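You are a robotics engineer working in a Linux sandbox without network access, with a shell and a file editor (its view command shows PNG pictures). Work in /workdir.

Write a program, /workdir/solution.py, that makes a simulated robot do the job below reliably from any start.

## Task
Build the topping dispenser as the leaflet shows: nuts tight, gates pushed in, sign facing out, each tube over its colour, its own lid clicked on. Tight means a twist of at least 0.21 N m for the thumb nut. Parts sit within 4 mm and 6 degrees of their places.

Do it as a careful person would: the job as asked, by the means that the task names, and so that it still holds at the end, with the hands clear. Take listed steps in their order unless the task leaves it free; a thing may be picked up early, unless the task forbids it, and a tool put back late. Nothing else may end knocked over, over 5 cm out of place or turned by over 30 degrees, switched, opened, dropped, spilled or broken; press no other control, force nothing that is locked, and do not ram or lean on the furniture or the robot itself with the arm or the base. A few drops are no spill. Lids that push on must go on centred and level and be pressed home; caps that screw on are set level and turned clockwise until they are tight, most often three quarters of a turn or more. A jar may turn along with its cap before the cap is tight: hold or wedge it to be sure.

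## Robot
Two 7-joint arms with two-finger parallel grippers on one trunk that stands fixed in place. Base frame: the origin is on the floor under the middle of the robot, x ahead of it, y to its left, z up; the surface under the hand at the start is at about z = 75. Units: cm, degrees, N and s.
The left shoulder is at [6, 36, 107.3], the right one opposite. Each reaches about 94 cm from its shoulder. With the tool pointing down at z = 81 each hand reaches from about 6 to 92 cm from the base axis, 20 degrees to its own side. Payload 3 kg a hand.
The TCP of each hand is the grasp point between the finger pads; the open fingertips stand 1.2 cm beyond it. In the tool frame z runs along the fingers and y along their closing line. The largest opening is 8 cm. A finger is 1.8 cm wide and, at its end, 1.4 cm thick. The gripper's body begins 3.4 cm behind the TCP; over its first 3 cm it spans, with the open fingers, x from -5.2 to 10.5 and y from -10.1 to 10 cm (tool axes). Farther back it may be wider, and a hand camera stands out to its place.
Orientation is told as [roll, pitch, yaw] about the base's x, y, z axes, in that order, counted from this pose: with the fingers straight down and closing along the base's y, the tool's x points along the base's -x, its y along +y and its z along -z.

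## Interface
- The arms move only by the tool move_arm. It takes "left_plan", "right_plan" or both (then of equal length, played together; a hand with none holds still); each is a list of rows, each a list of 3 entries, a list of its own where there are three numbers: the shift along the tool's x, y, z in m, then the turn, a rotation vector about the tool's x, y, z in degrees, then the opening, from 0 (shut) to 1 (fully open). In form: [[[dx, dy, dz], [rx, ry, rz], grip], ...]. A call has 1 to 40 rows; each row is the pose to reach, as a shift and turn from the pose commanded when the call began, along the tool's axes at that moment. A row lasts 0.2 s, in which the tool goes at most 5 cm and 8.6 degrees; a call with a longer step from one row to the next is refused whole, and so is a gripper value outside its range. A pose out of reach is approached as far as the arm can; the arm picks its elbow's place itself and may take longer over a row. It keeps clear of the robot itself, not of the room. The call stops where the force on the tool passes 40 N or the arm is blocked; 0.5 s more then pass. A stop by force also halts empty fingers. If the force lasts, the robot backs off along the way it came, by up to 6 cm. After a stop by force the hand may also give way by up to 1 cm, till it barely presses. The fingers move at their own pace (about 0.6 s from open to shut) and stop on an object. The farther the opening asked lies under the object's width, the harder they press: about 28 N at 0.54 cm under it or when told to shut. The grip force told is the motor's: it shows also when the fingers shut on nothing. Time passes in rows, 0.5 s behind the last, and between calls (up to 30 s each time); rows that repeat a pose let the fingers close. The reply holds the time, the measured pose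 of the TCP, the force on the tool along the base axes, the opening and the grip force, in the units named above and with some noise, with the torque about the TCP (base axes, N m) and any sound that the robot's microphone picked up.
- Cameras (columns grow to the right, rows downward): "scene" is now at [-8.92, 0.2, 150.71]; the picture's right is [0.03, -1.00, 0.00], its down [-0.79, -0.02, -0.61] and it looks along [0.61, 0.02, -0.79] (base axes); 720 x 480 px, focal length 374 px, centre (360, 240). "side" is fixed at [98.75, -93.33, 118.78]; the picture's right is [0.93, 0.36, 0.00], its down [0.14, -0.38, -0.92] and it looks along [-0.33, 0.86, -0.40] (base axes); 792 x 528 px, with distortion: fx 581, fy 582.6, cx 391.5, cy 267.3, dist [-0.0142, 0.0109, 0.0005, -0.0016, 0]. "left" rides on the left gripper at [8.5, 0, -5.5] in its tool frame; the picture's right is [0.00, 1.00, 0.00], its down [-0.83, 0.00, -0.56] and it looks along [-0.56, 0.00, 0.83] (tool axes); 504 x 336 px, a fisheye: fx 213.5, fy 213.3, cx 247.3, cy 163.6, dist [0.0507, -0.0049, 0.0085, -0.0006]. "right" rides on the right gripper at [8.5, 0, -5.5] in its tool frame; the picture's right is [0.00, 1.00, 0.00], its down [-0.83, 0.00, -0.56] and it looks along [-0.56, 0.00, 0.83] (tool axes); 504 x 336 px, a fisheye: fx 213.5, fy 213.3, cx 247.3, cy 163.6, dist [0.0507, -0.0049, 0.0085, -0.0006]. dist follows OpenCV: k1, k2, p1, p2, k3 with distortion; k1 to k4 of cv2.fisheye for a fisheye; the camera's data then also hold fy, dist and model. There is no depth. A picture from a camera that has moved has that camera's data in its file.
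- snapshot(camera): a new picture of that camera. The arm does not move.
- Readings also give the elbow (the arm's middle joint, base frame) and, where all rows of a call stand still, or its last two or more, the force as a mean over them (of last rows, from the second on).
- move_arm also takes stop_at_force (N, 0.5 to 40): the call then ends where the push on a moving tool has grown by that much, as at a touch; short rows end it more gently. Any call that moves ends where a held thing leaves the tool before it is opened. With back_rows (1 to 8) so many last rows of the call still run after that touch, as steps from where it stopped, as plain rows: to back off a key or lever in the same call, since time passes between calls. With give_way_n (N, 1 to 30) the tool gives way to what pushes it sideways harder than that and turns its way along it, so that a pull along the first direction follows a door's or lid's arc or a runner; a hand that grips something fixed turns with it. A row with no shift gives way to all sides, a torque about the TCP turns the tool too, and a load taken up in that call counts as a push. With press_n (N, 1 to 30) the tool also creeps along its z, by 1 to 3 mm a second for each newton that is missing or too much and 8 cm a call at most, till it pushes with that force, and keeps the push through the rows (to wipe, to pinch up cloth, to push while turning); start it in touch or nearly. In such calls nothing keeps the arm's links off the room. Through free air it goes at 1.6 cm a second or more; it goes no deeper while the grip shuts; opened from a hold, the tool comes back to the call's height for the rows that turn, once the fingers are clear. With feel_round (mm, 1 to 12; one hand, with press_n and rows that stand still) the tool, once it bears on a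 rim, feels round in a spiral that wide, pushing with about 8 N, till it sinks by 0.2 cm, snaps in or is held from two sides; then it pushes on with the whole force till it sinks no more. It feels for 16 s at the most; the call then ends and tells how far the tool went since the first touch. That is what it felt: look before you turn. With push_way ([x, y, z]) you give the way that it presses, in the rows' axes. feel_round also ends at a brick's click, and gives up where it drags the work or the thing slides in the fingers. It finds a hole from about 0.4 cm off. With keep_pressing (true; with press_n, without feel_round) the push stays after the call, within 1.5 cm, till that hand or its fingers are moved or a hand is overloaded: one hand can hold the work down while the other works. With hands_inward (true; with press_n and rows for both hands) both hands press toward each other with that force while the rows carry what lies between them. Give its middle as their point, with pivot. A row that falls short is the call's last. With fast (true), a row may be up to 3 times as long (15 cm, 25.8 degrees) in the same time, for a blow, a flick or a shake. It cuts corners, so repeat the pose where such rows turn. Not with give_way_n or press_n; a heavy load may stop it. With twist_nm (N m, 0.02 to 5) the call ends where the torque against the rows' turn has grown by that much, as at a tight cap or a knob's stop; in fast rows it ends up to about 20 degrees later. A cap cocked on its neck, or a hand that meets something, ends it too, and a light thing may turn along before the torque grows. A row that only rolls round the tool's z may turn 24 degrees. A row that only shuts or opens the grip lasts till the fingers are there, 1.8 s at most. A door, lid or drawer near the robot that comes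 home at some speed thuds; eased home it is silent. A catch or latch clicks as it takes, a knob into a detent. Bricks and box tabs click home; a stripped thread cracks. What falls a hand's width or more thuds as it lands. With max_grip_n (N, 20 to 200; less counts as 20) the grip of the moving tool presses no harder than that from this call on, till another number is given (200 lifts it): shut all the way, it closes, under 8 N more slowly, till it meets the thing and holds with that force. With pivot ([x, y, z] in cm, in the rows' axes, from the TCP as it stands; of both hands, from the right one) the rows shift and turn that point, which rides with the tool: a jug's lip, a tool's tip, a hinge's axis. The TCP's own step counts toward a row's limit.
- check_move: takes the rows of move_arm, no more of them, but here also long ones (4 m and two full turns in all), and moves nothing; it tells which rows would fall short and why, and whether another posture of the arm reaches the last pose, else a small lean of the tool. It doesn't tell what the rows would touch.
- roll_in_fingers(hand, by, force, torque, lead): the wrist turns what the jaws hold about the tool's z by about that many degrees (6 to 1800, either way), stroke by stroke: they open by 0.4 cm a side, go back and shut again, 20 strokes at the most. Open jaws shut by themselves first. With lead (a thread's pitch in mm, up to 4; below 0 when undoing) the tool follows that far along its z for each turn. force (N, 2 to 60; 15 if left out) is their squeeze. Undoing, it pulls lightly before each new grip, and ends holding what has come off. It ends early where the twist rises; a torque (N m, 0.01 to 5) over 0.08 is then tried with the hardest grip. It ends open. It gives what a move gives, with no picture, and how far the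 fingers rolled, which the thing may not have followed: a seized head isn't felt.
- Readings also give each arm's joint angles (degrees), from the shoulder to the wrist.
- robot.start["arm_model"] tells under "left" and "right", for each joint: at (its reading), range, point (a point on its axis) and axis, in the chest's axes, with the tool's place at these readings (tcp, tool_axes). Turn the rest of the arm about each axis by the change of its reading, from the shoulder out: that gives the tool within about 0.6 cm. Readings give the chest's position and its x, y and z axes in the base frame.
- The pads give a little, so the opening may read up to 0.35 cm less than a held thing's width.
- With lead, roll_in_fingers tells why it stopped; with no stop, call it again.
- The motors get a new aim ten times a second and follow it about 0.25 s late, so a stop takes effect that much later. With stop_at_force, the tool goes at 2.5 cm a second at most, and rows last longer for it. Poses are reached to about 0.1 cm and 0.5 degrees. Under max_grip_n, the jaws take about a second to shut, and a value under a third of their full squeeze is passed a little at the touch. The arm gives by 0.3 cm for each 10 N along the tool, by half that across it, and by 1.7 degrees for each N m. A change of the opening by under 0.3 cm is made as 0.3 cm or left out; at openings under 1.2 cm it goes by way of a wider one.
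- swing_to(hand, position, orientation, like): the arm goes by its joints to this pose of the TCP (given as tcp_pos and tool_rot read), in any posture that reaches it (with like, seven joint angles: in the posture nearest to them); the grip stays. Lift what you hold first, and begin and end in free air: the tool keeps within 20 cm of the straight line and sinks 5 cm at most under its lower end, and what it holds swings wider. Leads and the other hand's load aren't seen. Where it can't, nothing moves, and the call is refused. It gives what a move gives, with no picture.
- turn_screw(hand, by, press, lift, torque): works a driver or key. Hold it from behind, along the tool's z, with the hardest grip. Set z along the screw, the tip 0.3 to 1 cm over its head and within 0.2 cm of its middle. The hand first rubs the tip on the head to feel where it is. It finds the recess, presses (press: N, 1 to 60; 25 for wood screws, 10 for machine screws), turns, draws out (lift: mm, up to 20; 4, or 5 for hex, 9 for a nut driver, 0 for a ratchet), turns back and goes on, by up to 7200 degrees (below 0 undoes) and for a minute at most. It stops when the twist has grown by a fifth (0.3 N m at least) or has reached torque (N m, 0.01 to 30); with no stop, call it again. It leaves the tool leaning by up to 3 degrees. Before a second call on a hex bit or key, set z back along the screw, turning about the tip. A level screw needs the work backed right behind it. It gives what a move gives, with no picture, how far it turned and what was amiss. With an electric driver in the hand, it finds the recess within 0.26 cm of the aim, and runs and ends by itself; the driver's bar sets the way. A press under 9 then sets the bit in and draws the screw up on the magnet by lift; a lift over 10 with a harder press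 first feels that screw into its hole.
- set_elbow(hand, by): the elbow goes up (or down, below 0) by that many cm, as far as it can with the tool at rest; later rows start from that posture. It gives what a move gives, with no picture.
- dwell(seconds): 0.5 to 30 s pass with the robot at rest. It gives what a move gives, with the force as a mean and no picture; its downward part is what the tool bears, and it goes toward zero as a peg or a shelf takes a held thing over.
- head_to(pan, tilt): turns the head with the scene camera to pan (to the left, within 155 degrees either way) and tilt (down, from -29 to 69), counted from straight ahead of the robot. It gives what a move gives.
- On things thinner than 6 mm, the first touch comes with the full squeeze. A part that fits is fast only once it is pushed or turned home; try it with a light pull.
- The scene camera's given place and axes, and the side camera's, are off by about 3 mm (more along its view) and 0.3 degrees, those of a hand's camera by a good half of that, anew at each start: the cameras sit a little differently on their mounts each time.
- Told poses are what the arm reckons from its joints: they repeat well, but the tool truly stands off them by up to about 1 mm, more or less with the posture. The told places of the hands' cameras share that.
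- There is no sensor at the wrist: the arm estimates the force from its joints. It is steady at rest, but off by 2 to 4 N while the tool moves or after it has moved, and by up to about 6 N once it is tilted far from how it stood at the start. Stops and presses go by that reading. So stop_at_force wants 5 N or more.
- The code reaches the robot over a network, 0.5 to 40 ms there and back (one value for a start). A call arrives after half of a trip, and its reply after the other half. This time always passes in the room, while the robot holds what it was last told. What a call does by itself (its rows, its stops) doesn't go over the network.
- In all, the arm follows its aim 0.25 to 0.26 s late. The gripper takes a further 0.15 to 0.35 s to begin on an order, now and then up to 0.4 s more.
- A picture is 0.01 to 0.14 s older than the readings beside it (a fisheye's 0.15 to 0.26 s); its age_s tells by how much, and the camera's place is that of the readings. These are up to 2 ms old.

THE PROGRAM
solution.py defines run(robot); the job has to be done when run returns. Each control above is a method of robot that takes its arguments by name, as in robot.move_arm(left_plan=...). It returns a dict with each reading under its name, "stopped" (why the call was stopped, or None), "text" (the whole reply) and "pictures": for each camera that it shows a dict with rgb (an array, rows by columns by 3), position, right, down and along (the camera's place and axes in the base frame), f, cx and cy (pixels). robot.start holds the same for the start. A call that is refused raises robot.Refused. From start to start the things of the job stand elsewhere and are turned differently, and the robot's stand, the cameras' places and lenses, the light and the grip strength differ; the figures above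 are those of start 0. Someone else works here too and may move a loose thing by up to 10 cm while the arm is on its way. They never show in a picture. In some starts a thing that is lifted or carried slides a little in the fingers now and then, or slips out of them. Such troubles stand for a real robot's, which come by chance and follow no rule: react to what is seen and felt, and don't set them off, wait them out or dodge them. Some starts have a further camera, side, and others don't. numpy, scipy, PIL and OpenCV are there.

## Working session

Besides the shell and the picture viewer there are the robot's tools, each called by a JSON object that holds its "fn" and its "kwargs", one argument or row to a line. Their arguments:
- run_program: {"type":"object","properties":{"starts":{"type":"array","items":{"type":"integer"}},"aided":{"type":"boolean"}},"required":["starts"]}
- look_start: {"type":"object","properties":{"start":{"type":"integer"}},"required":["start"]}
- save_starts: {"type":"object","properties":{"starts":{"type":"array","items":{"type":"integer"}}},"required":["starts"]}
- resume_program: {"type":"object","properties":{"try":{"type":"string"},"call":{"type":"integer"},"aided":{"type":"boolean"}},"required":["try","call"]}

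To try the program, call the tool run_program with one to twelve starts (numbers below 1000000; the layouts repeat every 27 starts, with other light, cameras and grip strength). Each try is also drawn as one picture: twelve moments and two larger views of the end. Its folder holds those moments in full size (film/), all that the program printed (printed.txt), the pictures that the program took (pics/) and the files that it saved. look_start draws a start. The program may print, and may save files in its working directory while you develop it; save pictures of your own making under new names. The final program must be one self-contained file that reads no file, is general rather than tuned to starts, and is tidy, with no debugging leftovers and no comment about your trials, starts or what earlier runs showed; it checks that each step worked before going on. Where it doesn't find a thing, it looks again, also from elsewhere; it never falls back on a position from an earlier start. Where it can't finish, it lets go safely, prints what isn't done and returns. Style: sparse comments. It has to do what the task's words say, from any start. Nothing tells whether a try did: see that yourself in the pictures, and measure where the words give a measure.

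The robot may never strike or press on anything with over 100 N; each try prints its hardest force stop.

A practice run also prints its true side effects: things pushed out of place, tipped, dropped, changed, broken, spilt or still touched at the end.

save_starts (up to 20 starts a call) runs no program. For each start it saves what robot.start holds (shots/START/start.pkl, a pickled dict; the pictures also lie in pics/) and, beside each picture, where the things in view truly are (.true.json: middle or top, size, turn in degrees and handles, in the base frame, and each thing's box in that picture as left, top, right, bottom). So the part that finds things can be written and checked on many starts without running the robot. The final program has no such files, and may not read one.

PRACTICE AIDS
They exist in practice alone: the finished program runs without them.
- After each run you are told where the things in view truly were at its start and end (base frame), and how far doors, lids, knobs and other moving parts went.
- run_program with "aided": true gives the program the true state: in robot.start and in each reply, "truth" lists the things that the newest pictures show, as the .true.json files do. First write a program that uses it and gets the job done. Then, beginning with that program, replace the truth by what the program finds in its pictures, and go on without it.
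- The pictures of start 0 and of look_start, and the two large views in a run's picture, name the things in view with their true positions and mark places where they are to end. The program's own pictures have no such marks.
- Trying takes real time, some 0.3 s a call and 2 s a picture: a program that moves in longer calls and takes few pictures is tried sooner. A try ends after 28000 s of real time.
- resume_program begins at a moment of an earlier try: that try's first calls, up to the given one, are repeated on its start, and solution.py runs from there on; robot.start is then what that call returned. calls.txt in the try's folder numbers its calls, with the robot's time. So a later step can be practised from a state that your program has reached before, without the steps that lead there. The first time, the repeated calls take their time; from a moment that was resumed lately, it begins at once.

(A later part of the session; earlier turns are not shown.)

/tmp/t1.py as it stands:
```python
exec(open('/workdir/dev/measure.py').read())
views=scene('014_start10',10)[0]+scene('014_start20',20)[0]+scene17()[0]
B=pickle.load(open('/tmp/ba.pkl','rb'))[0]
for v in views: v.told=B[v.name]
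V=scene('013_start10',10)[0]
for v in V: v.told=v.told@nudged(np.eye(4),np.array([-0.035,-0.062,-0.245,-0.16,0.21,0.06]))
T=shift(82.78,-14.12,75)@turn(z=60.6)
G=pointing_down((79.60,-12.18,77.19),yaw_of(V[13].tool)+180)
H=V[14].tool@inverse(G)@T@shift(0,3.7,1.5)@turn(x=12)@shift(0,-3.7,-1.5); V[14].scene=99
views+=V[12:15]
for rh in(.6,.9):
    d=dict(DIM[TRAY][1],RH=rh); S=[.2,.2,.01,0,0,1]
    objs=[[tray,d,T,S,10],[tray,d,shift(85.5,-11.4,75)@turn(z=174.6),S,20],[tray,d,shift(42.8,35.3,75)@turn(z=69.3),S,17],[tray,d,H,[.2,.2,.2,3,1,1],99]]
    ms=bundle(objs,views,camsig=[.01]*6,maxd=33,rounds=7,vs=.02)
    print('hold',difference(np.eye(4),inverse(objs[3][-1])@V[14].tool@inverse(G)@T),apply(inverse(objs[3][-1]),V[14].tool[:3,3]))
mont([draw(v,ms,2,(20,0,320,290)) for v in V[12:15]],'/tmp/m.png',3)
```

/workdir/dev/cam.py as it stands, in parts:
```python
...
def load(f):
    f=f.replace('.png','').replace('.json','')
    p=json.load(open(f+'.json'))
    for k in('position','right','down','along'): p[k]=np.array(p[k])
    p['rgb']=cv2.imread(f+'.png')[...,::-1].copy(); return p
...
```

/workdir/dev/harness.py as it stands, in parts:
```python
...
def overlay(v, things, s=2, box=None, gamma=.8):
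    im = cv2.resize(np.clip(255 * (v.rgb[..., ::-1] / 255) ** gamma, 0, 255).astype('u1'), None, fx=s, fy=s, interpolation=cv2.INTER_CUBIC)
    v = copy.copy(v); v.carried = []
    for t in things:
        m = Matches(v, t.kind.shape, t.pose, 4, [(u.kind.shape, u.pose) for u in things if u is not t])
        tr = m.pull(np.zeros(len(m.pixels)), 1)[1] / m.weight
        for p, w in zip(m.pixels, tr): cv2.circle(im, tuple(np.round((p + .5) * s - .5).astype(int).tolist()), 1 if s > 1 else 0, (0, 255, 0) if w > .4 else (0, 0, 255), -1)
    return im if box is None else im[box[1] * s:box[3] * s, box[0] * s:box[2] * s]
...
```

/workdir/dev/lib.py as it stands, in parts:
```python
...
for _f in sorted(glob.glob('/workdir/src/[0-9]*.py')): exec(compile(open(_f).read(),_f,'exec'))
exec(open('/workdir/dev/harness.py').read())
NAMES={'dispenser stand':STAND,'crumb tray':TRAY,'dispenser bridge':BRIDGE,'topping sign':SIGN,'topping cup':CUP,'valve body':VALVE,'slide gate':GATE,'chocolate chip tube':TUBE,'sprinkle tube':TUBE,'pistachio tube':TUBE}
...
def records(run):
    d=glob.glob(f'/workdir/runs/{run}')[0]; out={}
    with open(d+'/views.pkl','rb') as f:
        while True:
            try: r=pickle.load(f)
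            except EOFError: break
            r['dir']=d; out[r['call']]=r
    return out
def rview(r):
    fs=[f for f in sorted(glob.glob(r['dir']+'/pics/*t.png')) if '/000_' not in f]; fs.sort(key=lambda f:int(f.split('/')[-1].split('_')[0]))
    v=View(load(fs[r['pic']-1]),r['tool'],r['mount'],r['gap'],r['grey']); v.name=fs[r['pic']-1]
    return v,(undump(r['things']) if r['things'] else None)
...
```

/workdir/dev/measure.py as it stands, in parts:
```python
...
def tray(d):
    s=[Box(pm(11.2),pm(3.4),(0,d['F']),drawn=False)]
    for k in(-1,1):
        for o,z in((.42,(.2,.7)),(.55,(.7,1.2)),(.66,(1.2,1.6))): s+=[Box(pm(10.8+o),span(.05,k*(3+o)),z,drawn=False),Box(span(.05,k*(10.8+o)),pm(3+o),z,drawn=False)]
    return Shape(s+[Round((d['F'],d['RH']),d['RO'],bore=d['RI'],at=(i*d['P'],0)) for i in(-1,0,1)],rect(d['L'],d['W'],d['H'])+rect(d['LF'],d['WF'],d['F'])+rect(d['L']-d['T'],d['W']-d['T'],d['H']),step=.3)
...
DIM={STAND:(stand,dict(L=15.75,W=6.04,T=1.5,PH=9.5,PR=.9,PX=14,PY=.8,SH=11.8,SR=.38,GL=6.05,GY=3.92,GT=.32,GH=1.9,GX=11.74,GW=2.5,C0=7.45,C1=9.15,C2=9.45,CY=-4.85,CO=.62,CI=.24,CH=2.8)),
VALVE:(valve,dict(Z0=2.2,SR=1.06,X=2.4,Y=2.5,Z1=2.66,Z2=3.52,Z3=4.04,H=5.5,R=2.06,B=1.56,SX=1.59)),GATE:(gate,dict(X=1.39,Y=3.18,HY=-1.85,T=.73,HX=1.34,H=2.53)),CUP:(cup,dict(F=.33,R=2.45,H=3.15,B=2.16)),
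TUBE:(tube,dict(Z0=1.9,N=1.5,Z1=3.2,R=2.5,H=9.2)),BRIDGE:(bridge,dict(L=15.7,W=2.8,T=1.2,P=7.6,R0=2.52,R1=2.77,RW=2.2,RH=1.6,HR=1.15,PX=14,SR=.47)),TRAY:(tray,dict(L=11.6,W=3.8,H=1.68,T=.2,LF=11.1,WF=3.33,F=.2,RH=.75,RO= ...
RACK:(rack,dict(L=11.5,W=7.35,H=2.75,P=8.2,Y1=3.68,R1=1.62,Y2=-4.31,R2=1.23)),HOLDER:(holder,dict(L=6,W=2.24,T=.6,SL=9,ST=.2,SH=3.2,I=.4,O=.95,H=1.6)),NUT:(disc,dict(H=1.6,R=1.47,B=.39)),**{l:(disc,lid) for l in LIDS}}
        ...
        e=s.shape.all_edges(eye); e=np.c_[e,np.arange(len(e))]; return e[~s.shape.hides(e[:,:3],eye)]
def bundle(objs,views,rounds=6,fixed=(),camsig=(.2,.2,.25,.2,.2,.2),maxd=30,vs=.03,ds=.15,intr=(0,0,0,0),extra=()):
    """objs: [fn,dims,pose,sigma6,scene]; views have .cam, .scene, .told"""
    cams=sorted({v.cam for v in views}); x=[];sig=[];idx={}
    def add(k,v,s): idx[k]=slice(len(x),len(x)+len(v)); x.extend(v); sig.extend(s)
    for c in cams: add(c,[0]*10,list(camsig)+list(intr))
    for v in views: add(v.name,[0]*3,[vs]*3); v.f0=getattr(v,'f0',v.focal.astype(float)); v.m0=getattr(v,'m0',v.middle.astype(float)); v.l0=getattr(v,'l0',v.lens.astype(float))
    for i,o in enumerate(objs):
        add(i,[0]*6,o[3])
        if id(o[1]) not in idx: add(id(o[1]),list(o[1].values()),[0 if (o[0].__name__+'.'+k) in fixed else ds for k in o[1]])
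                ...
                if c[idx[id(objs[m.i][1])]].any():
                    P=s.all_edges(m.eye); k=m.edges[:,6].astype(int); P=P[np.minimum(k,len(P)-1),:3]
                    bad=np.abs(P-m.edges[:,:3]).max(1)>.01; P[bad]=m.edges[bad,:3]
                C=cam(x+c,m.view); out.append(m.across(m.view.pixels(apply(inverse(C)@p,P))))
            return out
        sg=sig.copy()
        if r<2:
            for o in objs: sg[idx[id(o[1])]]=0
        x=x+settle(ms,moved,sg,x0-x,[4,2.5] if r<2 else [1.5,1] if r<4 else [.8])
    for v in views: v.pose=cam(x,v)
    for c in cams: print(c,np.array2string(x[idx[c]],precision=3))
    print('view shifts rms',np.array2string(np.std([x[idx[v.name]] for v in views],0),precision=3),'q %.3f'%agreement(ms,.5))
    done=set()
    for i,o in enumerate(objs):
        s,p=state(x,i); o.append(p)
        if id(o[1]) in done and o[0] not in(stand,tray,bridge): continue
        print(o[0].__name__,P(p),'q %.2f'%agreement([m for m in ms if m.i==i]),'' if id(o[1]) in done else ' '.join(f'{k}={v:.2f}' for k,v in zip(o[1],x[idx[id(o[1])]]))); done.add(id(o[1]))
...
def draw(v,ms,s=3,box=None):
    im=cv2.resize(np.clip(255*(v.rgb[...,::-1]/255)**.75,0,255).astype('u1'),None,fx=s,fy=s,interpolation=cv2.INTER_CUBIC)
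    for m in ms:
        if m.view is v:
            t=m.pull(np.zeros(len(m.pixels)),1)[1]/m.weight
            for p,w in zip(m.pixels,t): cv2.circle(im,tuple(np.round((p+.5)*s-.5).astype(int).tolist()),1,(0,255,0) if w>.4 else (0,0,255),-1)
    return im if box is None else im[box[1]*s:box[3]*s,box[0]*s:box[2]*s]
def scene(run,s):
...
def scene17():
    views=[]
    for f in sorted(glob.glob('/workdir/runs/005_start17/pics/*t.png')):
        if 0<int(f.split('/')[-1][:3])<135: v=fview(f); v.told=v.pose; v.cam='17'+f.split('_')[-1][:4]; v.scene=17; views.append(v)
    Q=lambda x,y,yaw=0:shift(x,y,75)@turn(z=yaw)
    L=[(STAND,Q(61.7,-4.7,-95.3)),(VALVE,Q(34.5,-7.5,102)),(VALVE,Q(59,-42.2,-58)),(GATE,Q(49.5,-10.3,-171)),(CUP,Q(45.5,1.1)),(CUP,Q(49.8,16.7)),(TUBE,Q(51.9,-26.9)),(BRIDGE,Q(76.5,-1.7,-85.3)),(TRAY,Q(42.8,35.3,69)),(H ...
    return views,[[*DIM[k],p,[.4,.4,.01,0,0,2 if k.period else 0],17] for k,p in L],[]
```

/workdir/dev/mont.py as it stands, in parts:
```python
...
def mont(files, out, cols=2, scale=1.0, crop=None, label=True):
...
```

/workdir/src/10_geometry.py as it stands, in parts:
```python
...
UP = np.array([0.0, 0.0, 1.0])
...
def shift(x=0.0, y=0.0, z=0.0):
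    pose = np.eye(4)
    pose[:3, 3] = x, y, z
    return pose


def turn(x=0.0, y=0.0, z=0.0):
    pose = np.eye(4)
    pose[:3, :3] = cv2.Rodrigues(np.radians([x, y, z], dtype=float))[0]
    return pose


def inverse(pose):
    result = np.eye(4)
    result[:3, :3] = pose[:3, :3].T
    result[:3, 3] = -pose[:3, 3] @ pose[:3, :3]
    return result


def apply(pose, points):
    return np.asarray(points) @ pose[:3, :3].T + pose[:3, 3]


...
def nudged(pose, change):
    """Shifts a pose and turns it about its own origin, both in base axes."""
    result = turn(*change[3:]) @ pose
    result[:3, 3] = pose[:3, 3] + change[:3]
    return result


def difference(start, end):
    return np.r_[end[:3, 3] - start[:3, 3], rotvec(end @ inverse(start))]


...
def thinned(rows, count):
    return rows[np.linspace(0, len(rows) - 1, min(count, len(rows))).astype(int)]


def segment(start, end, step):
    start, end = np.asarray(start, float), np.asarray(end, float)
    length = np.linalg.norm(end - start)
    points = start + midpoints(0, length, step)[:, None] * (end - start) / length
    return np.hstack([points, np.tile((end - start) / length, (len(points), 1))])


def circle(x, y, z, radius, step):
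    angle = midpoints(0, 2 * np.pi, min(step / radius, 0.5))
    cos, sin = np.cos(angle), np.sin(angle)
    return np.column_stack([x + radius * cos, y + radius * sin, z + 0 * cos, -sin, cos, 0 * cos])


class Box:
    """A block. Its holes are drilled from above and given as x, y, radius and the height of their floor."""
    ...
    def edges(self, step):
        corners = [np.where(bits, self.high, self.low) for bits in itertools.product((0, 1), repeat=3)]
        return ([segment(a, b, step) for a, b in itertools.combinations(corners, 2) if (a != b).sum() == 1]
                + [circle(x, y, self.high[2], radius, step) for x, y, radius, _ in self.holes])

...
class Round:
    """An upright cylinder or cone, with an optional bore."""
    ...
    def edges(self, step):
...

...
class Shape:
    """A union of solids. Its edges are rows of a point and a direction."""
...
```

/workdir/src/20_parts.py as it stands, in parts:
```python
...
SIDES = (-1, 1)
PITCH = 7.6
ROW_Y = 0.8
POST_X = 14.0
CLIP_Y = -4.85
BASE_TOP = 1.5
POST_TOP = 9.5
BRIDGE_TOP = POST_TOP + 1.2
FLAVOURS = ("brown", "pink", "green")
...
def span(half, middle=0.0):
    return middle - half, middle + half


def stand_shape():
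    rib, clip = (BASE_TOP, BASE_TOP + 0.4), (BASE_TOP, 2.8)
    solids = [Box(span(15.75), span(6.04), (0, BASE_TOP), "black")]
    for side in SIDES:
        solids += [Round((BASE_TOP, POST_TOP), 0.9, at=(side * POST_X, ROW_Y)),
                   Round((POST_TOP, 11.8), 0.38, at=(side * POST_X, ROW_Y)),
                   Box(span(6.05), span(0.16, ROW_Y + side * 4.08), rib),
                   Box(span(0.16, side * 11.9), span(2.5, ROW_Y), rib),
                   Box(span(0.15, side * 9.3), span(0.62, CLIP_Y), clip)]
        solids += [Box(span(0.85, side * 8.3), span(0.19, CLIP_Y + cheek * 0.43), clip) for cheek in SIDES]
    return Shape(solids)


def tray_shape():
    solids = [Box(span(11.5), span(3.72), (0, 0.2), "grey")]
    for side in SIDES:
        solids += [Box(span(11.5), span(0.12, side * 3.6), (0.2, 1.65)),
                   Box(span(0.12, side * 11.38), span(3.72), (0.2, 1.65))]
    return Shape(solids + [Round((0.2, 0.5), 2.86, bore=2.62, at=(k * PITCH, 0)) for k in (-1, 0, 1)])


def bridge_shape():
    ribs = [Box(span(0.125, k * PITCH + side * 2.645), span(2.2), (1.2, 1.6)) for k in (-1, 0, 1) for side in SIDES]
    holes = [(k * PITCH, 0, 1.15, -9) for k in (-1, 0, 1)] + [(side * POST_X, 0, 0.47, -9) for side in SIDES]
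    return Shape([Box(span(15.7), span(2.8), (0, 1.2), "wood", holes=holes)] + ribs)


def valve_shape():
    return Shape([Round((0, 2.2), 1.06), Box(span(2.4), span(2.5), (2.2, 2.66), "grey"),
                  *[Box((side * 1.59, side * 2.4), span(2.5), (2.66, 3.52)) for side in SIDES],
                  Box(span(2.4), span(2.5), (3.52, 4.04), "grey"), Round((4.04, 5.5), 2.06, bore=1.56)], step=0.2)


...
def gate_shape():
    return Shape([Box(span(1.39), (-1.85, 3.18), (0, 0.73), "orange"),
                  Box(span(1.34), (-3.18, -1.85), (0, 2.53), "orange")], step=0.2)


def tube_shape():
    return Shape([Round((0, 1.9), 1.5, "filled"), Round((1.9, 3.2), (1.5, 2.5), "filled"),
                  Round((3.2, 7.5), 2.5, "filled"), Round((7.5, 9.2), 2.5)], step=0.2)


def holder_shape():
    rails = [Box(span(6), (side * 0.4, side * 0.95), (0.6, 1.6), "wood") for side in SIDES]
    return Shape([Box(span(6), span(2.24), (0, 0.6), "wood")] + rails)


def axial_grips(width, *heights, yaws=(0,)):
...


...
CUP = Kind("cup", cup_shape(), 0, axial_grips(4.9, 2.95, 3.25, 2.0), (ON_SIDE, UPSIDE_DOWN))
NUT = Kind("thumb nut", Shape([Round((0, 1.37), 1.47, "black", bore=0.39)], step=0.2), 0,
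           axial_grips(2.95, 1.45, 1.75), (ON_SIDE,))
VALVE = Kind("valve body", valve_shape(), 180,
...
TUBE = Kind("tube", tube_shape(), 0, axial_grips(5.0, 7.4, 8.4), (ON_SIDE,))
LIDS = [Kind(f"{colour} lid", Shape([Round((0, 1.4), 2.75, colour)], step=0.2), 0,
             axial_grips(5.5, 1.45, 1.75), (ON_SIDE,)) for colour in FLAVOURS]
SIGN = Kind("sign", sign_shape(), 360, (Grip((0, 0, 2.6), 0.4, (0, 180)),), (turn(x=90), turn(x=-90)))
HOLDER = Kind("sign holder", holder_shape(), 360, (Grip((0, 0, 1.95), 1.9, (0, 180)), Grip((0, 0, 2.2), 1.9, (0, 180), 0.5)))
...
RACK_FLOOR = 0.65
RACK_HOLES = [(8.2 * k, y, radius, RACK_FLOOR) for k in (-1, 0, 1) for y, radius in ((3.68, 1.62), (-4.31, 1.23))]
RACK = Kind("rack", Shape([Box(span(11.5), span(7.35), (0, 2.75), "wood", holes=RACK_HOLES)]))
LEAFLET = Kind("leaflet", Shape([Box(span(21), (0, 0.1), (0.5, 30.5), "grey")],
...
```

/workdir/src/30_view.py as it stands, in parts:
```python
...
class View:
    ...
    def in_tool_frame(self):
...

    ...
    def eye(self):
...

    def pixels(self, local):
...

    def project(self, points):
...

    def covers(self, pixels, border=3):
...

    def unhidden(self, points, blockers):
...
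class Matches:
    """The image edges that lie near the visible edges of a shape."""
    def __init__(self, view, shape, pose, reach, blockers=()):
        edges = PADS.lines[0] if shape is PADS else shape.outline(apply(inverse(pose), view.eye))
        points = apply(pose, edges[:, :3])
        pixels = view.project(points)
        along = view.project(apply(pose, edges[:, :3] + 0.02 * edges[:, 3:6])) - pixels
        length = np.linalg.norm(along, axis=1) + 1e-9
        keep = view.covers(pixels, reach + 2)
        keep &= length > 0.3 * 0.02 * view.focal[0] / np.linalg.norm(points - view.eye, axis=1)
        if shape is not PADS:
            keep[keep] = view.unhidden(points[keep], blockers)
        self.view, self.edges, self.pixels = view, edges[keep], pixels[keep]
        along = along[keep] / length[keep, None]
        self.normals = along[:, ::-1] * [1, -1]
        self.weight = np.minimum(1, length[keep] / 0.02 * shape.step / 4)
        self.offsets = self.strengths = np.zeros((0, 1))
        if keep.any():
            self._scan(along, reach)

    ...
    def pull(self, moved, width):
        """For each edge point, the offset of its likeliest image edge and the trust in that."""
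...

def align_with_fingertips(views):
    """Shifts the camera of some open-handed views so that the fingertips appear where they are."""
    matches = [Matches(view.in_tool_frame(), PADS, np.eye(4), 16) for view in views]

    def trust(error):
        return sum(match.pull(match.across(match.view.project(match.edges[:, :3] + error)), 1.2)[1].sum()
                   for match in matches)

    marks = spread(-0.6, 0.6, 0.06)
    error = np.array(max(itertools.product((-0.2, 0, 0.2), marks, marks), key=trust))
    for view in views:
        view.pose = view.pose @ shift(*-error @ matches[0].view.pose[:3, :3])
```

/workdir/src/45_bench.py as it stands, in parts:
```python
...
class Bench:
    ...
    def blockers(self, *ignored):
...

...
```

View /tmp/m.png

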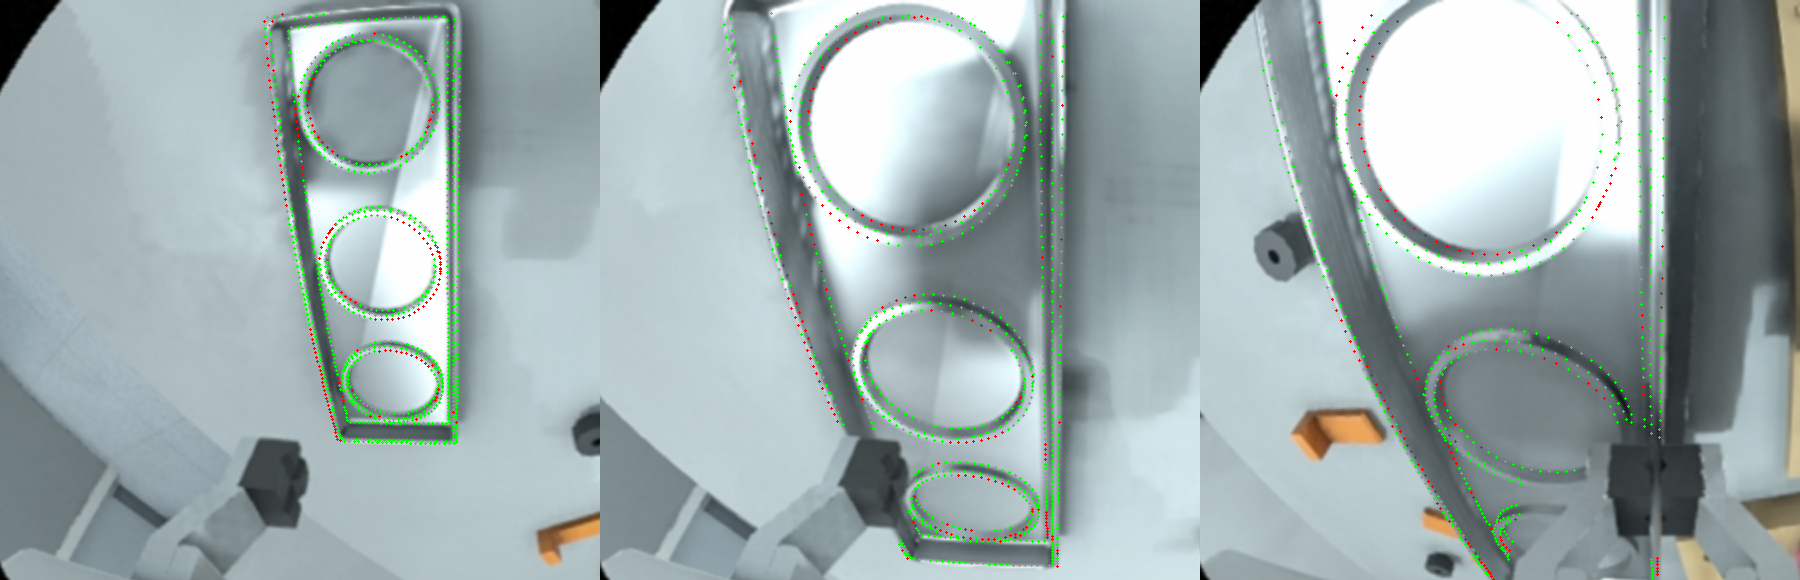

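```bash
cd /workdir && cp src/30_view.py /tmp/30_view_old.py && python - <<'EOF'
p='src/30_view.py'; s=open(p).read()
a=s.index('        self.offsets = self.strengths = np.zeros((0, 1))'); b=s.index('def align_with_fingertips')
s=s[:a]+'''        self.offsets = self.gains = self.merits = np.zeros((0, 2 + reach // 3))
        if keep.any():
            self._scan(along, reach)

    def _scan(self, along, reach):
        steps = np.arange(-reach - 1, reach + 1.01, 0.5)
        grid = self.pixels[:, None] + steps[:, None] * self.normals[:, None]
        profile = np.mean([cv2.remap(self.view.rgb, (grid + side * along[:, None]).astype(np.float32), None,
                                     cv2.INTER_CUBIC) for side in (-1.2, 0, 1.2)], axis=0)
        slope = np.sqrt(((profile[:, 2:] - profile[:, :-2]) ** 2).mean(2))
        left, mid, right = slope[:, :-2], slope[:, 1:-1], slope[:, 2:]
        peak = (mid > left) & (mid >= right)
        offsets = steps[2:-2] + np.where(peak, 0.25 * (left - right) / (left - 2 * mid + right - 1e-9), 0)
        power = np.where(peak, mid / (1.5 + 0.015 * profile[:, 2:-2].mean(2)), 0) ** 2
        gains = self.weight[:, None] * power / (power + 1 + RIV * cv2.dilate(power, np.ones((1, 13), np.uint8)))
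        strongest = np.argsort(-power, axis=1)[:, :self.offsets.shape[1]]
        self.offsets, self.gains, self.merits = [np.take_along_axis(values, strongest, 1)
                                                 for values in (offsets, gains, gains * (power / 25) ** POW)]

    def across(self, pixels):
        return ((pixels - self.pixels) * self.normals).sum(1)

    def trust(self, moved=0.0, width=1.0):
        return (self.gains * np.exp(-0.5 * ((self.offsets.T - moved).T / width) ** 2)).max(1)


RIV, POW, DW = 0.1, 0.2, 0.3


def settle(matches, moved, sigma, prior, widths, starts=1, scatter=1.0):
    """Robust least squares, from some starts, for the change that puts model edges on image edges.

    moved(change) gives the edge points' movements across their edges, one array for each Matches.
    """
    free = np.flatnonzero(sigma)
    base = np.concatenate(moved(0 * sigma))
    jacobian = np.column_stack([(np.concatenate(moved(0.01 * sigma * np.eye(len(sigma))[k])) - base) / 0.01
                                for k in free])
    offsets = np.concatenate([match.offsets for match in matches]) - base[:, None]
    merits = DW * np.concatenate([match.merits for match in matches])
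    if starts > 1 and len(base) > 300:
        jacobian, offsets, merits = [thinned(rows, 300) for rows in (jacobian, offsets, merits * len(base) / 300)]
    centre, rows = prior[free] / sigma[free], np.arange(len(offsets))
    changes = np.random.default_rng(0).normal(0, scatter, (starts, len(free))) * np.linspace(0, 1, starts)[:, None] ** 0.5
    for width in np.repeat(widths, 3):
        misses = (offsets / width).astype(np.float32) - (changes @ jacobian.T / width).astype(np.float32)[..., None]
        pulls = merits.astype(np.float32) * np.exp(-0.5 * np.minimum(misses ** 2, 50))
        trust, target = pulls.max(2), offsets[rows, pulls.argmax(2)]
        scores = trust.sum(1) - (changes - centre) ** 2 @ np.full(len(free), 0.5)
        weighted = trust[:, None] * jacobian.T
        changes = np.linalg.solve(weighted @ jacobian + np.eye(len(free)),
                                  weighted @ target[..., None] + centre[:, None])[..., 0]
    change = 0 * sigma
    change[free] = changes[scores.argmax()] * sigma[free]
    return change


def agreement(matches, width=1.0):
    return sum(match.trust(width=width).sum() for match in matches) / (sum(match.weight.sum() for match in matches) + 3)


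def fit(shape, guess, views, sigma, blockers=(), reach=6, about=(0, 0, 0), starts=1):
    """Refines a pose by its edges, turning it about one of its points. Also gives the share of the edges found."""
    pose = guess = guess @ shift(*about)
    back = inverse(shift(*about))
    rounds = (reach, [3, 2, 1.2][:2 + (starts > 1)], starts, 1), (6, [1.8, 1.2, 0.9], 1 + starts // 6, 0.2), (4, [1, 0.7], 1, 0)
    for search, *options in rounds:
        matches = [Matches(view, shape, pose @ back, search, blockers) for view in views]

        def moved(change):
            return [match.across(match.view.project(apply(nudged(pose, change) @ back, match.edges[:, :3])))
                    for match in matches]

        pose = nudged(pose, settle(matches, moved, np.array(sigma, float), difference(pose, guess), *options))
    return pose @ back, agreement([Matches(view, shape, pose @ back, 4, blockers) for view in views])


'''+s[b:]
s=s.replace("match.pull(match.across(match.view.project(match.edges[:, :3] + error)), 1.2)[1].sum()","match.trust(match.across(match.view.project(match.edges[:, :3] + error)), 1.2).sum()")
open(p,'w').write(s)
for p in('dev/harness.py','dev/measure.py'):
    s=open(p).read(); s=s.replace("m.pull(np.zeros(len(m.pixels)), 1)[1]","m.trust()").replace("m.pull(np.zeros(len(m.pixels)),1)[1]","m.trust()")
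    s=s.replace("[4,2.5] if r<2 else [1.5,1] if r<4 else [.8])","[3,2] if r<2 else [1.5,1] if r<4 else [.8],starts if 1<r<rounds-1 else 1,.7)").replace("extra=()):","extra=(),starts=1):")
    open(p,'w').write(s)
EOF
sed -i 's/vs=.02)/vs=.02,starts=300)/' /tmp/t1.py; sed -i 's/len(base) > 300:/len(base) > MOST:/; s/thinned(rows, 300)/thinned(rows, MOST)/; s|len(base) / 300|len(base) / MOST|; s/^RIV, POW, DW = 0.1, 0.2, 0.3/RIV, POW, DW, MOST = 0.1, 0.2, 0.3, 300/' src/30_view.py; sed -i '2i MOST=4000' /tmp/t1.py; time python /tmp/t1.py | grep -v '^[12][07][lr]'
```

```text
real	0m51.278s
user	0m4.399s
sys	0m22.581s
```

View /tmp/m.png

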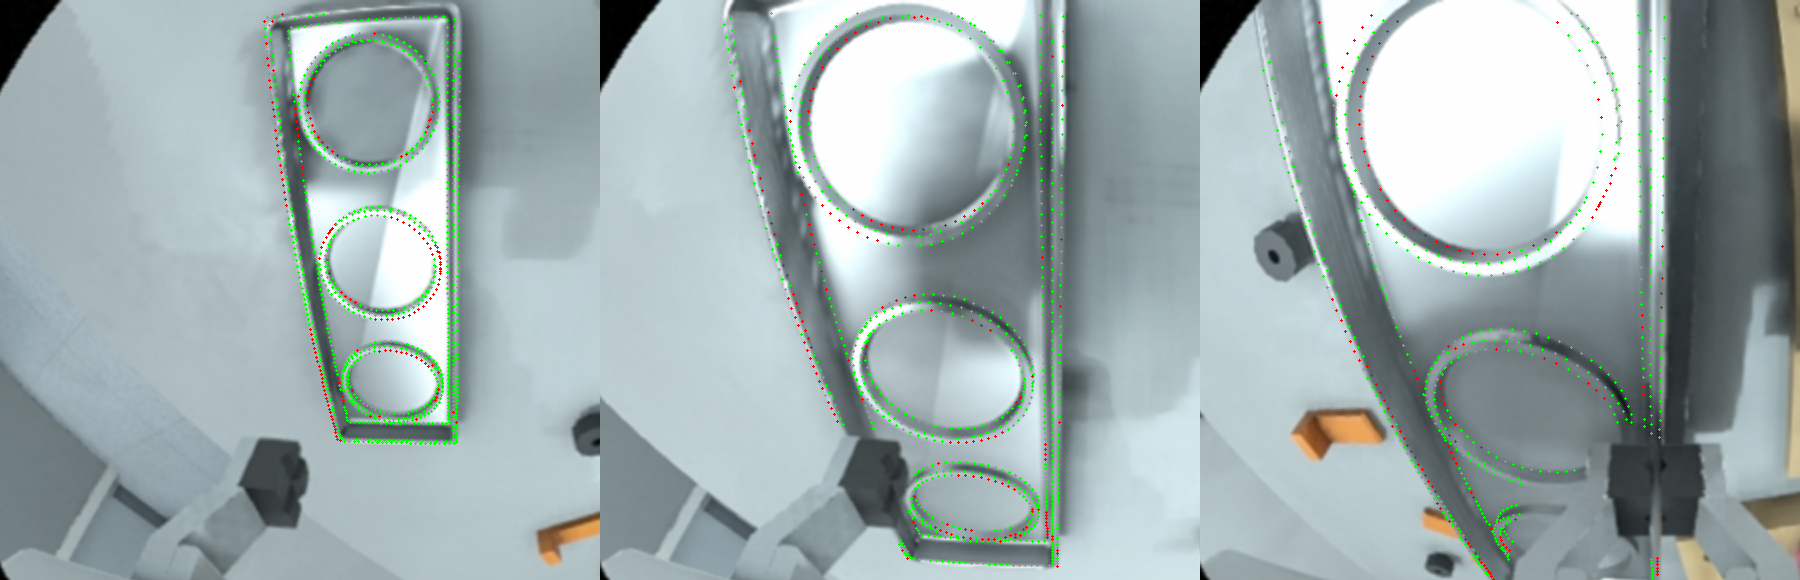

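```bash
cd /workdir && rm /tmp/m.png; python - <<'EOF'
s=open('/tmp/t1.py').read()
s=s[:s.index('for rh')]+'''
d=dict(L=11.58,W=3.78,H=1.62,T=.2,LF=11.1,WF=3.3,F=.25,RH=.75,RO=2.95,RI=2.65,P=7.6); S=[.2,.2,0,0,0,1]
objs=[[tray,d,T,S,10],[tray,d,shift(85.5,-11.4,75)@turn(z=174.6),S,20],[tray,d,shift(42.8,35.3,75)@turn(z=69.3),S,17],[tray,d,H,[.2,.2,.2,3,1,1],99]]
MOST=300
for o in objs[:3]:
    for v in views:
        if v.scene==o[4] and np.linalg.norm(v.eye-o[2][:3,3])<28:
            p,q=fit(tray(d),o[2],[v],S,reach=12,starts=100); print(v.name[-27:],difference(o[2],p)[[0,1,5]],'%.2f %.0f'%(q,np.linalg.norm(v.eye-o[2][:3,3])))
h=inverse(G)@T
t0=time.time(); p,q=fit(tray(d),h,[V[14].in_tool_frame()],(.3,.05,.4,5,2,1),reach=24,starts=300,about=inverse(h)[:3,3]); print('hold',apply(inverse(p),(0,0,0)),difference(h,p)[3:],q,time.time()-t0)
objs[3][2]=V[14].tool@p; MOST=1500
ms=bundle(objs,views,camsig=[0]*6,maxd=28,rounds=6,vs=0,ds=.08,starts=100)
p=inverse(V[14].tool)@objs[3][-1]; print('hold',apply(inverse(p),(0,0,0)),difference(h,p)[3:])
mont([draw(v,ms,2,(20,0,320,290)) for v in V[12:15]],'/tmp/m.png',3)
'''
s=s.replace("views+=V[12:15]","views+=V[12:15]\nfor v in views: v.pose=v.told")
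open('/tmp/t1.py','w').write(s)
EOF
time python /tmp/t1.py | grep -v '^[12][07][lr]'
```

```text
_start10/pics/082_right.png [-0.01 -0.09  0.24] 0.63 25
_start10/pics/085_right.png [-0.03  0.04 -0.13] 0.69 22
_start10/pics/102_right.png [-0.06 -0.03 -0.08] 0.62 26
_start10/pics/105_right.png [-0.1  -0.    0.01] 0.61 28
_start10/pics/107_right.png [-0.01 -0.04 -0.18] 0.62 24
_start10/pics/110_right.png [-0.02 -0.03 -0.13] 0.66 21
_start10/pics/027_right.png [-0.13 -0.08  0.04] 0.62 21
_start10/pics/029_right.png [ 0.02  0.08 -0.12] 0.60 14
_start20/pics/084_right.png [ 0.09  0.02 -0.17] 0.65 28
_start20/pics/087_right.png [ 0.01 -0.11 -0.12] 0.68 24
_start20/pics/103_right.png [-0.01 -0.03  0.03] 0.64 27
_start20/pics/108_right.png [ 0.09 -0.09 -0.04] 0.64 26
_start20/pics/111_right.png [ 0.01 -0.16 -0.63] 0.64 21
5_start17/pics/096_left.png [ 0.14 -0.28  0.38] 0.53 16
5_start17/pics/100_left.png [ 0.07 -0.29 -0.12] 0.56 15
5_start17/pics/105_left.png [-0.25 -0.33 -0.44] 0.57 26
5_start17/pics/109_left.png [-0.14 -0.18 -0.01] 0.59 22
5_start17/pics/114_left.png [0. 0. 0.] 0.00 10
5_start17/pics/119_left.png [0. 0. 0.] 0.00 25
5_start17/pics/123_left.png [0. 0. 0.] 0.00 23
5_start17/pics/128_left.png [0. 0. 0.] 0.00 23
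5_start17/pics/133_left.png [0. 0. 0.] 0.00 24
hold [0.14 3.72 2.68] [-3.41  0.42  0.12] 0.6442801523159397 0.1861732006072998
view shifts rms [0. 0. 0.] q 0.399
tray (82.72 -14.15 75.00|60.4 t0.0) q 0.62 L=11.53 W=3.73 H=1.52 T=0.16 LF=11.12 WF=3.34 F=0.28 RH=0.66 RO=2.92 RI=2.67 P=7.59
tray (85.51 -11.47 75.00|174.6 t0.0) q 0.64 
tray (42.94 34.97 75.00|69.1 t0.0) q 0.56 
tray (62.42 7.27 83.81|79.6 t2.5) q 0.58 
hold [0.15 3.68 2.69] [-2.28  0.49  0.15]
real	0m6.449s
user	0m5.899s
sys	0m0.379s
```

View /tmp/m.png

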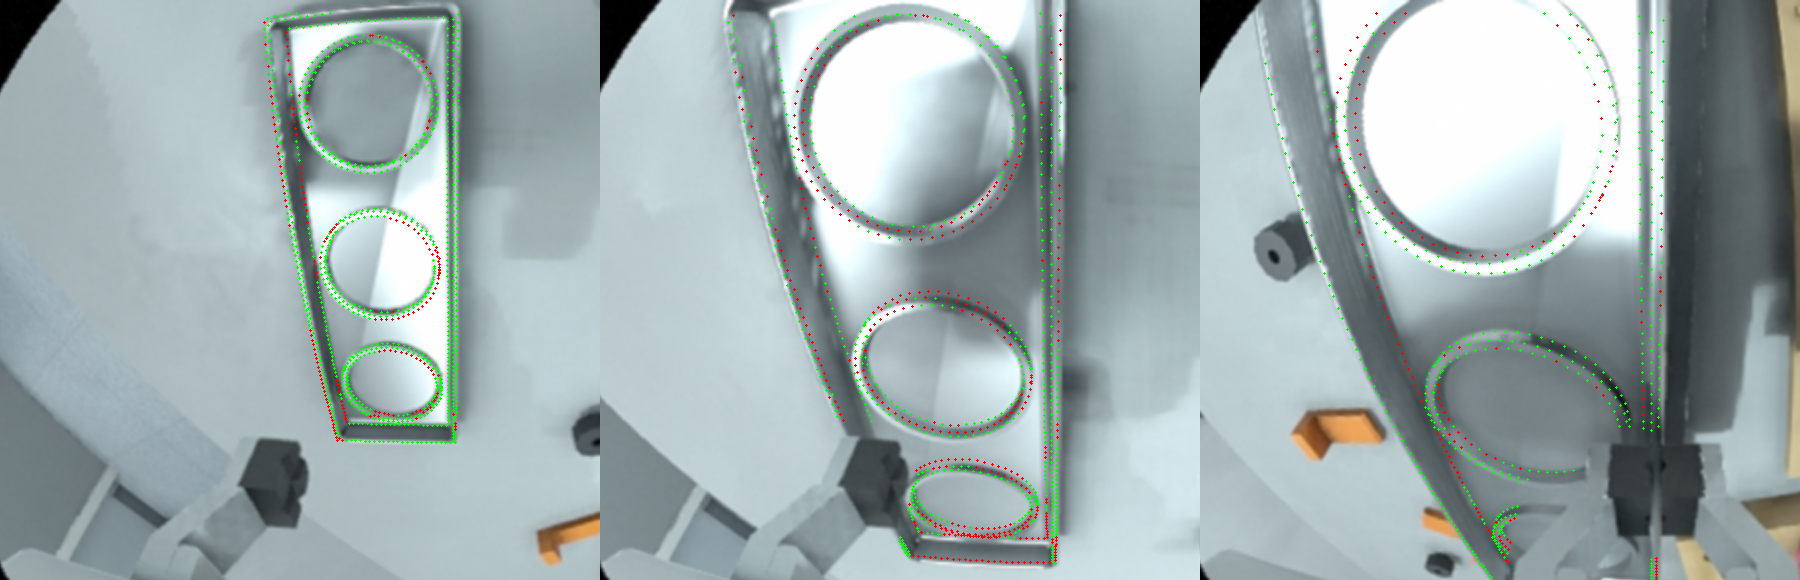

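```bash
cd /workdir && cat > /tmp/t2.py <<'EOF'
exec(open('/workdir/dev/measure.py').read())
views=scene('014_start10',10)[0]+scene('014_start20',20)[0]+scene17()[0]
B,O=pickle.load(open('/tmp/ba.pkl','rb'))
for v in views: v.pose=B[v.name]
V=scene('013_start10',10)[0]
for v in V: v.pose=v.told@nudged(np.eye(4),np.array([-0.035,-0.062,-0.245,-0.16,0.21,0.06]))
def side(v,c,half,z0,z1,s,g=.6):
    d=np.array(c)-v.eye; return grid(v,shift(*c)@turn(z=np.degrees(np.arctan2(d[1],d[0]))-90),'y',0,-half,half,z0,z1,s,g,.5)
def pick(c,sc,n):
    L=[v for v in views+V[12:] if v.scene==sc and v.covers(v.project(np.array(c)),15) and v.unhidden(np.array([c]),[])[0]]
    f=lambda v:np.linalg.norm(v.eye-c)**3/np.linalg.norm((v.eye-c)[:2])**2
    return sorted(L,key=f)[:n]
ims=[side(v,(77.33,2.31,75),2.5,-2,4,60) for v in pick((77.33,2.31,75),10,3)]
ims+=[side(v,(44.16,-41.81,75),3.5,-3,5,43) for v in pick((44.16,-41.81,75),10,2)]
S=[o[2] for o in O if o[0]=='stand']
for st,sc in((S[2],17),(S[0],10)):
  for k in(-1,1):
    c=apply(st,(14*k,.74,0)); ims+=[side(v,c,2.5,7.5,13.5,60,.9) for v in pick(c+10*UP,sc,3 if sc==17 else 2)]
mont(ims,'/tmp/m.png',5)
EOF
python /tmp/t2.py
```

```text
(no output)
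```

View /tmp/m.png

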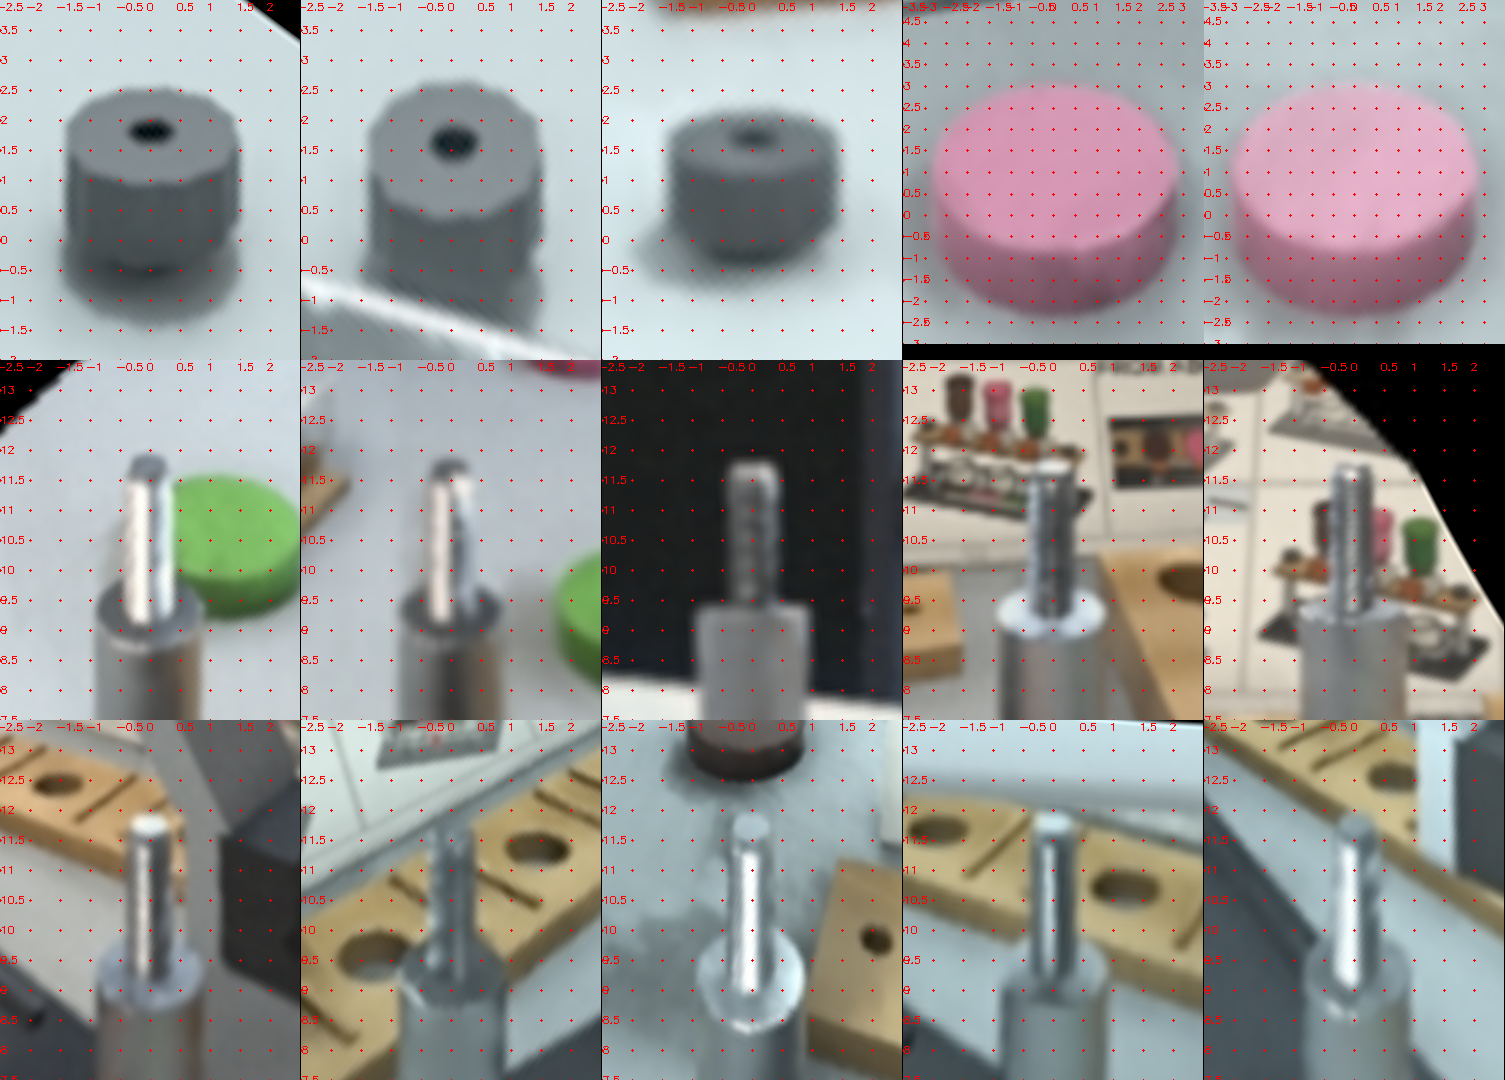

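```bash
cd /workdir && python - <<'EOF'
p='src/20_parts.py'; s=open(p).read()
for a,b in [("ROW_Y = 0.8","ROW_Y = 0.73"),("CLIP_Y = -4.85","CLIP_Y = -4.88"),("BASE_TOP = 1.5","BASE_TOP = 1.45"),("POST_TOP = 9.5","POST_TOP = 9.4"),
 ("span(15.75), span(6.04)","span(15.72), span(6.02)"),("(POST_TOP, 11.8), 0.38","(POST_TOP, 11.75), 0.37"),("span(0.15, side * 9.3)","span(0.15, side * 9.25)"),("span(0.85, side * 8.3)","span(0.84, side * 8.26)"),
 ('''    solids = [Box(span(11.5), span(3.72), (0, 0.2), "grey")]
    for side in SIDES:
        solids += [Box(span(11.5), span(0.12, side * 3.6), (0.2, 1.65)),
                   Box(span(0.12, side * 11.38), span(3.72), (0.2, 1.65))]
    return Shape(solids + [Round((0.2, 0.5), 2.86, bore=2.62, at=(k * PITCH, 0)) for k in (-1, 0, 1)])''',
 '''    solids = [Box(span(11.2), span(3.4), (0, TRAY_FLOOR), "grey", drawn=False)]
    solids += [Round((TRAY_FLOOR, 0.72), 2.94, bore=2.67, at=(k * PITCH, 0)) for k in (-1, 0, 1)]
    for side, (half, z) in itertools.product(SIDES, ((3.42, (0.2, 0.7)), (3.55, (0.7, 1.2)), (3.66, (1.2, 1.6)))):
        solids += [Box(span(7.8 + half), span(0.05, side * half), z, drawn=False),
                   Box(span(0.05, side * (7.8 + half)), span(half), z, drawn=False)]
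    return Shape(solids, [rectangle(7.8 + half, half, z, 0.3) for half, z in ((3.77, 1.6), (3.58, 1.6), (3.32, TRAY_FLOOR))])'''),
 ("BRIDGE_TOP = ","TRAY_FLOOR = 0.25\nBRIDGE_TOP = "),
 ('Shape([Round((0, 1.37), 1.47, "black", bore=0.39)], step=0.2)','Shape([Round((0.4, 1.77), 1.46, "black", bore=0.39), Round((0, 0.4), 0.9)], step=0.2)'),
 ("axial_grips(2.95, 1.45, 1.75)","axial_grips(2.95, 1.6, 1.95)"),("Round((0, 1.4), 2.75, colour)","Round((0, 1.37), 2.79, colour)"),("axial_grips(5.5, 1.45, 1.75)","axial_grips(5.6, 1.4, 1.7)"),
 ("((3.68, 1.62), (-4.31, 1.23))","((4, 1.64), (-4, 1.25))"),("span(7.35)","span(7)"),
 ('''Round((0, 1.9), 1.5, "filled"), Round((1.9, 3.2), (1.5, 2.5), "filled"),
                  Round((3.2, 7.5), 2.5, "filled"), Round((7.5, 9.2), 2.5)''','''Round((0, 1.85), 1.48, "filled"), Round((1.85, 3.05), (1.48, 2.48), "filled"),
                  Round((3.05, 7.5), 2.48, "filled"), Round((7.5, 9.2), 2.48)'''),("(0, 0.73)","(0, 0.7)"),("bore=1.56","bore=1.6"),
 ('span(2.24), (0, 0.6)','span(2.2), (0, 0.56)'),('(side * 0.4, side * 0.95), (0.6, 1.6)','(side * 0.35, side * 0.94), (0.56, 1.56)'),("0.47, -9","0.45, -9")]:
    assert a in s,a; s=s.replace(a,b)
open(p,'w').write(s)
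p='src/10_geometry.py'; s=open(p).read()
s=s.replace('''def circle(''','''def rectangle(x, y, z, step):
    return np.vstack([segment((x * i, y * j, z), (-x * j, y * i, z), step) for i in (-1, 1) for j in (-1, 1)])


def circle(''')
open(p,'w').write(s)
EOF
cat > dev/acc.py <<'EOF'
exec(open('/workdir/dev/measure.py').read())
views=scene('014_start10',10)[0]+scene('014_start20',20)[0]
B,O=pickle.load(open('/tmp/ba.pkl','rb'))
for v in views: v.pose=B[v.name]
cases=[]
for s in(10,20):
    b=rview(list(records(f'014_start{s}').values())[-1])[1]
    T=[t for t in b.things if t.kind in DIM]
    for t,o in zip(T,[o for o in O if o[1]==s]): t.pose=o[2]
    for t in T:
        if t.kind in(RACK,HOLDER): continue
        pts=apply(t.pose,thinned(t.kind.shape.skin,40)); bl=b.blockers(t)
        L=[v for v in views if v.scene==s and np.linalg.norm(v.eye-t.centre)<33 and (v.covers(v.project(pts))&v.unhidden(pts,bl)).mean()>.4]
        if len(L)<4: continue
        S=(.3,.3,0,0,0,2 if t.kind.period else 0); t.pose=fit(t.kind.shape,t.pose,L,S,bl,10,starts=100)[0]
        cases+=[(t,v,bl,S) for v in L if np.linalg.norm(v.eye-t.centre)<26]
for setting in sys.argv[1:]:
    starts,reach=100,12; exec(setting); E={}; rng=np.random.default_rng(1); t0=time.time()
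    for t,v,bl,S in cases:
        p,q=fit(t.kind.shape,nudged(t.pose,rng.normal(0,.7,6)*S),[v],S,bl,reach,starts=starts); d=difference(t.pose,p)
        E.setdefault(t.kind.name.split()[-1],[]).append(np.hypot(*d[:2])+abs(np.radians(d[5]))*t.kind.shape.radius*.5)
    print(setting,' '.join('%s(%d) %.2f/%.2f'%(k,len(e),np.mean(e),np.max(e)) for k,e in E.items()),'all %.4f'%np.mean(sum(E.values(),[])),'%.0f ms'%((time.time()-t0)/len(cases)*1e3))
EOF
(python dev/acc.py "starts=1" "POW=0" "POW=.2" "POW=.35" > /tmp/o0.txt & python dev/acc.py "RIV=.3" "RIV=.03"  "RIV=.1;DW=.1" "DW=1" > /tmp/o1.txt; wait); cat /tmp/o0.txt /tmp/o1.txt
```

```text
starts=1 stand(21) 0.05/0.13 bridge(3) 0.07/0.10 tray(6) 0.08/0.18 cup(11) 0.03/0.07 body(24) 0.09/0.57 nut(23) 0.09/1.07 gate(18) 0.03/0.12 tube(14) 0.04/0.14 lid(5) 0.03/0.06 all 0.0593 22 ms
POW=0 stand(21) 0.06/0.12 bridge(3) 0.07/0.11 tray(6) 0.07/0.18 cup(11) 0.03/0.06 body(24) 0.05/0.20 nut(23) 0.07/1.05 gate(18) 0.04/0.12 tube(14) 0.04/0.14 lid(5) 0.03/0.06 all 0.0512 41 ms
POW=.2 stand(21) 0.04/0.11 bridge(3) 0.07/0.10 tray(6) 0.08/0.19 cup(11) 0.02/0.07 body(24) 0.05/0.21 nut(23) 0.09/1.08 gate(18) 0.03/0.12 tube(14) 0.04/0.14 lid(5) 0.03/0.06 all 0.0525 41 ms
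POW=.35 stand(21) 0.04/0.11 bridge(3) 0.07/0.09 tray(6) 0.08/0.18 cup(11) 0.02/0.07 body(24) 0.06/0.21 nut(23) 0.05/0.52 gate(18) 0.03/0.12 tube(14) 0.04/0.13 lid(5) 0.03/0.06 all 0.0442 46 ms
RIV=.3 stand(21) 0.04/0.11 bridge(3) 0.06/0.09 tray(6) 0.08/0.18 cup(11) 0.02/0.06 body(24) 0.05/0.20 nut(23) 0.09/1.05 gate(18) 0.03/0.12 tube(14) 0.04/0.14 lid(5) 0.03/0.06 all 0.0523 43 ms
RIV=.03 stand(21) 0.04/0.11 bridge(3) 0.07/0.11 tray(6) 0.07/0.18 cup(11) 0.03/0.07 body(24) 0.05/0.20 nut(23) 0.05/0.52 gate(18) 0.03/0.12 tube(14) 0.04/0.14 lid(5) 0.03/0.06 all 0.0445 43 ms
RIV=.1;DW=.1 stand(21) 0.05/0.11 bridge(3) 0.07/0.10 tray(6) 0.07/0.18 cup(11) 0.02/0.06 body(24) 0.06/0.16 nut(23) 0.11/0.83 gate(18) 0.05/0.14 tube(14) 0.04/0.16 lid(5) 0.04/0.08 all 0.0590 42 ms
DW=1 stand(21) 0.04/0.11 bridge(3) 0.07/0.10 tray(6) 0.08/0.19 cup(11) 0.03/0.08 body(24) 0.05/0.22 nut(23) 0.05/0.55 gate(18) 0.03/0.11 tube(14) 0.04/0.13 lid(5) 0.03/0.05 all 0.0446 56 ms
```

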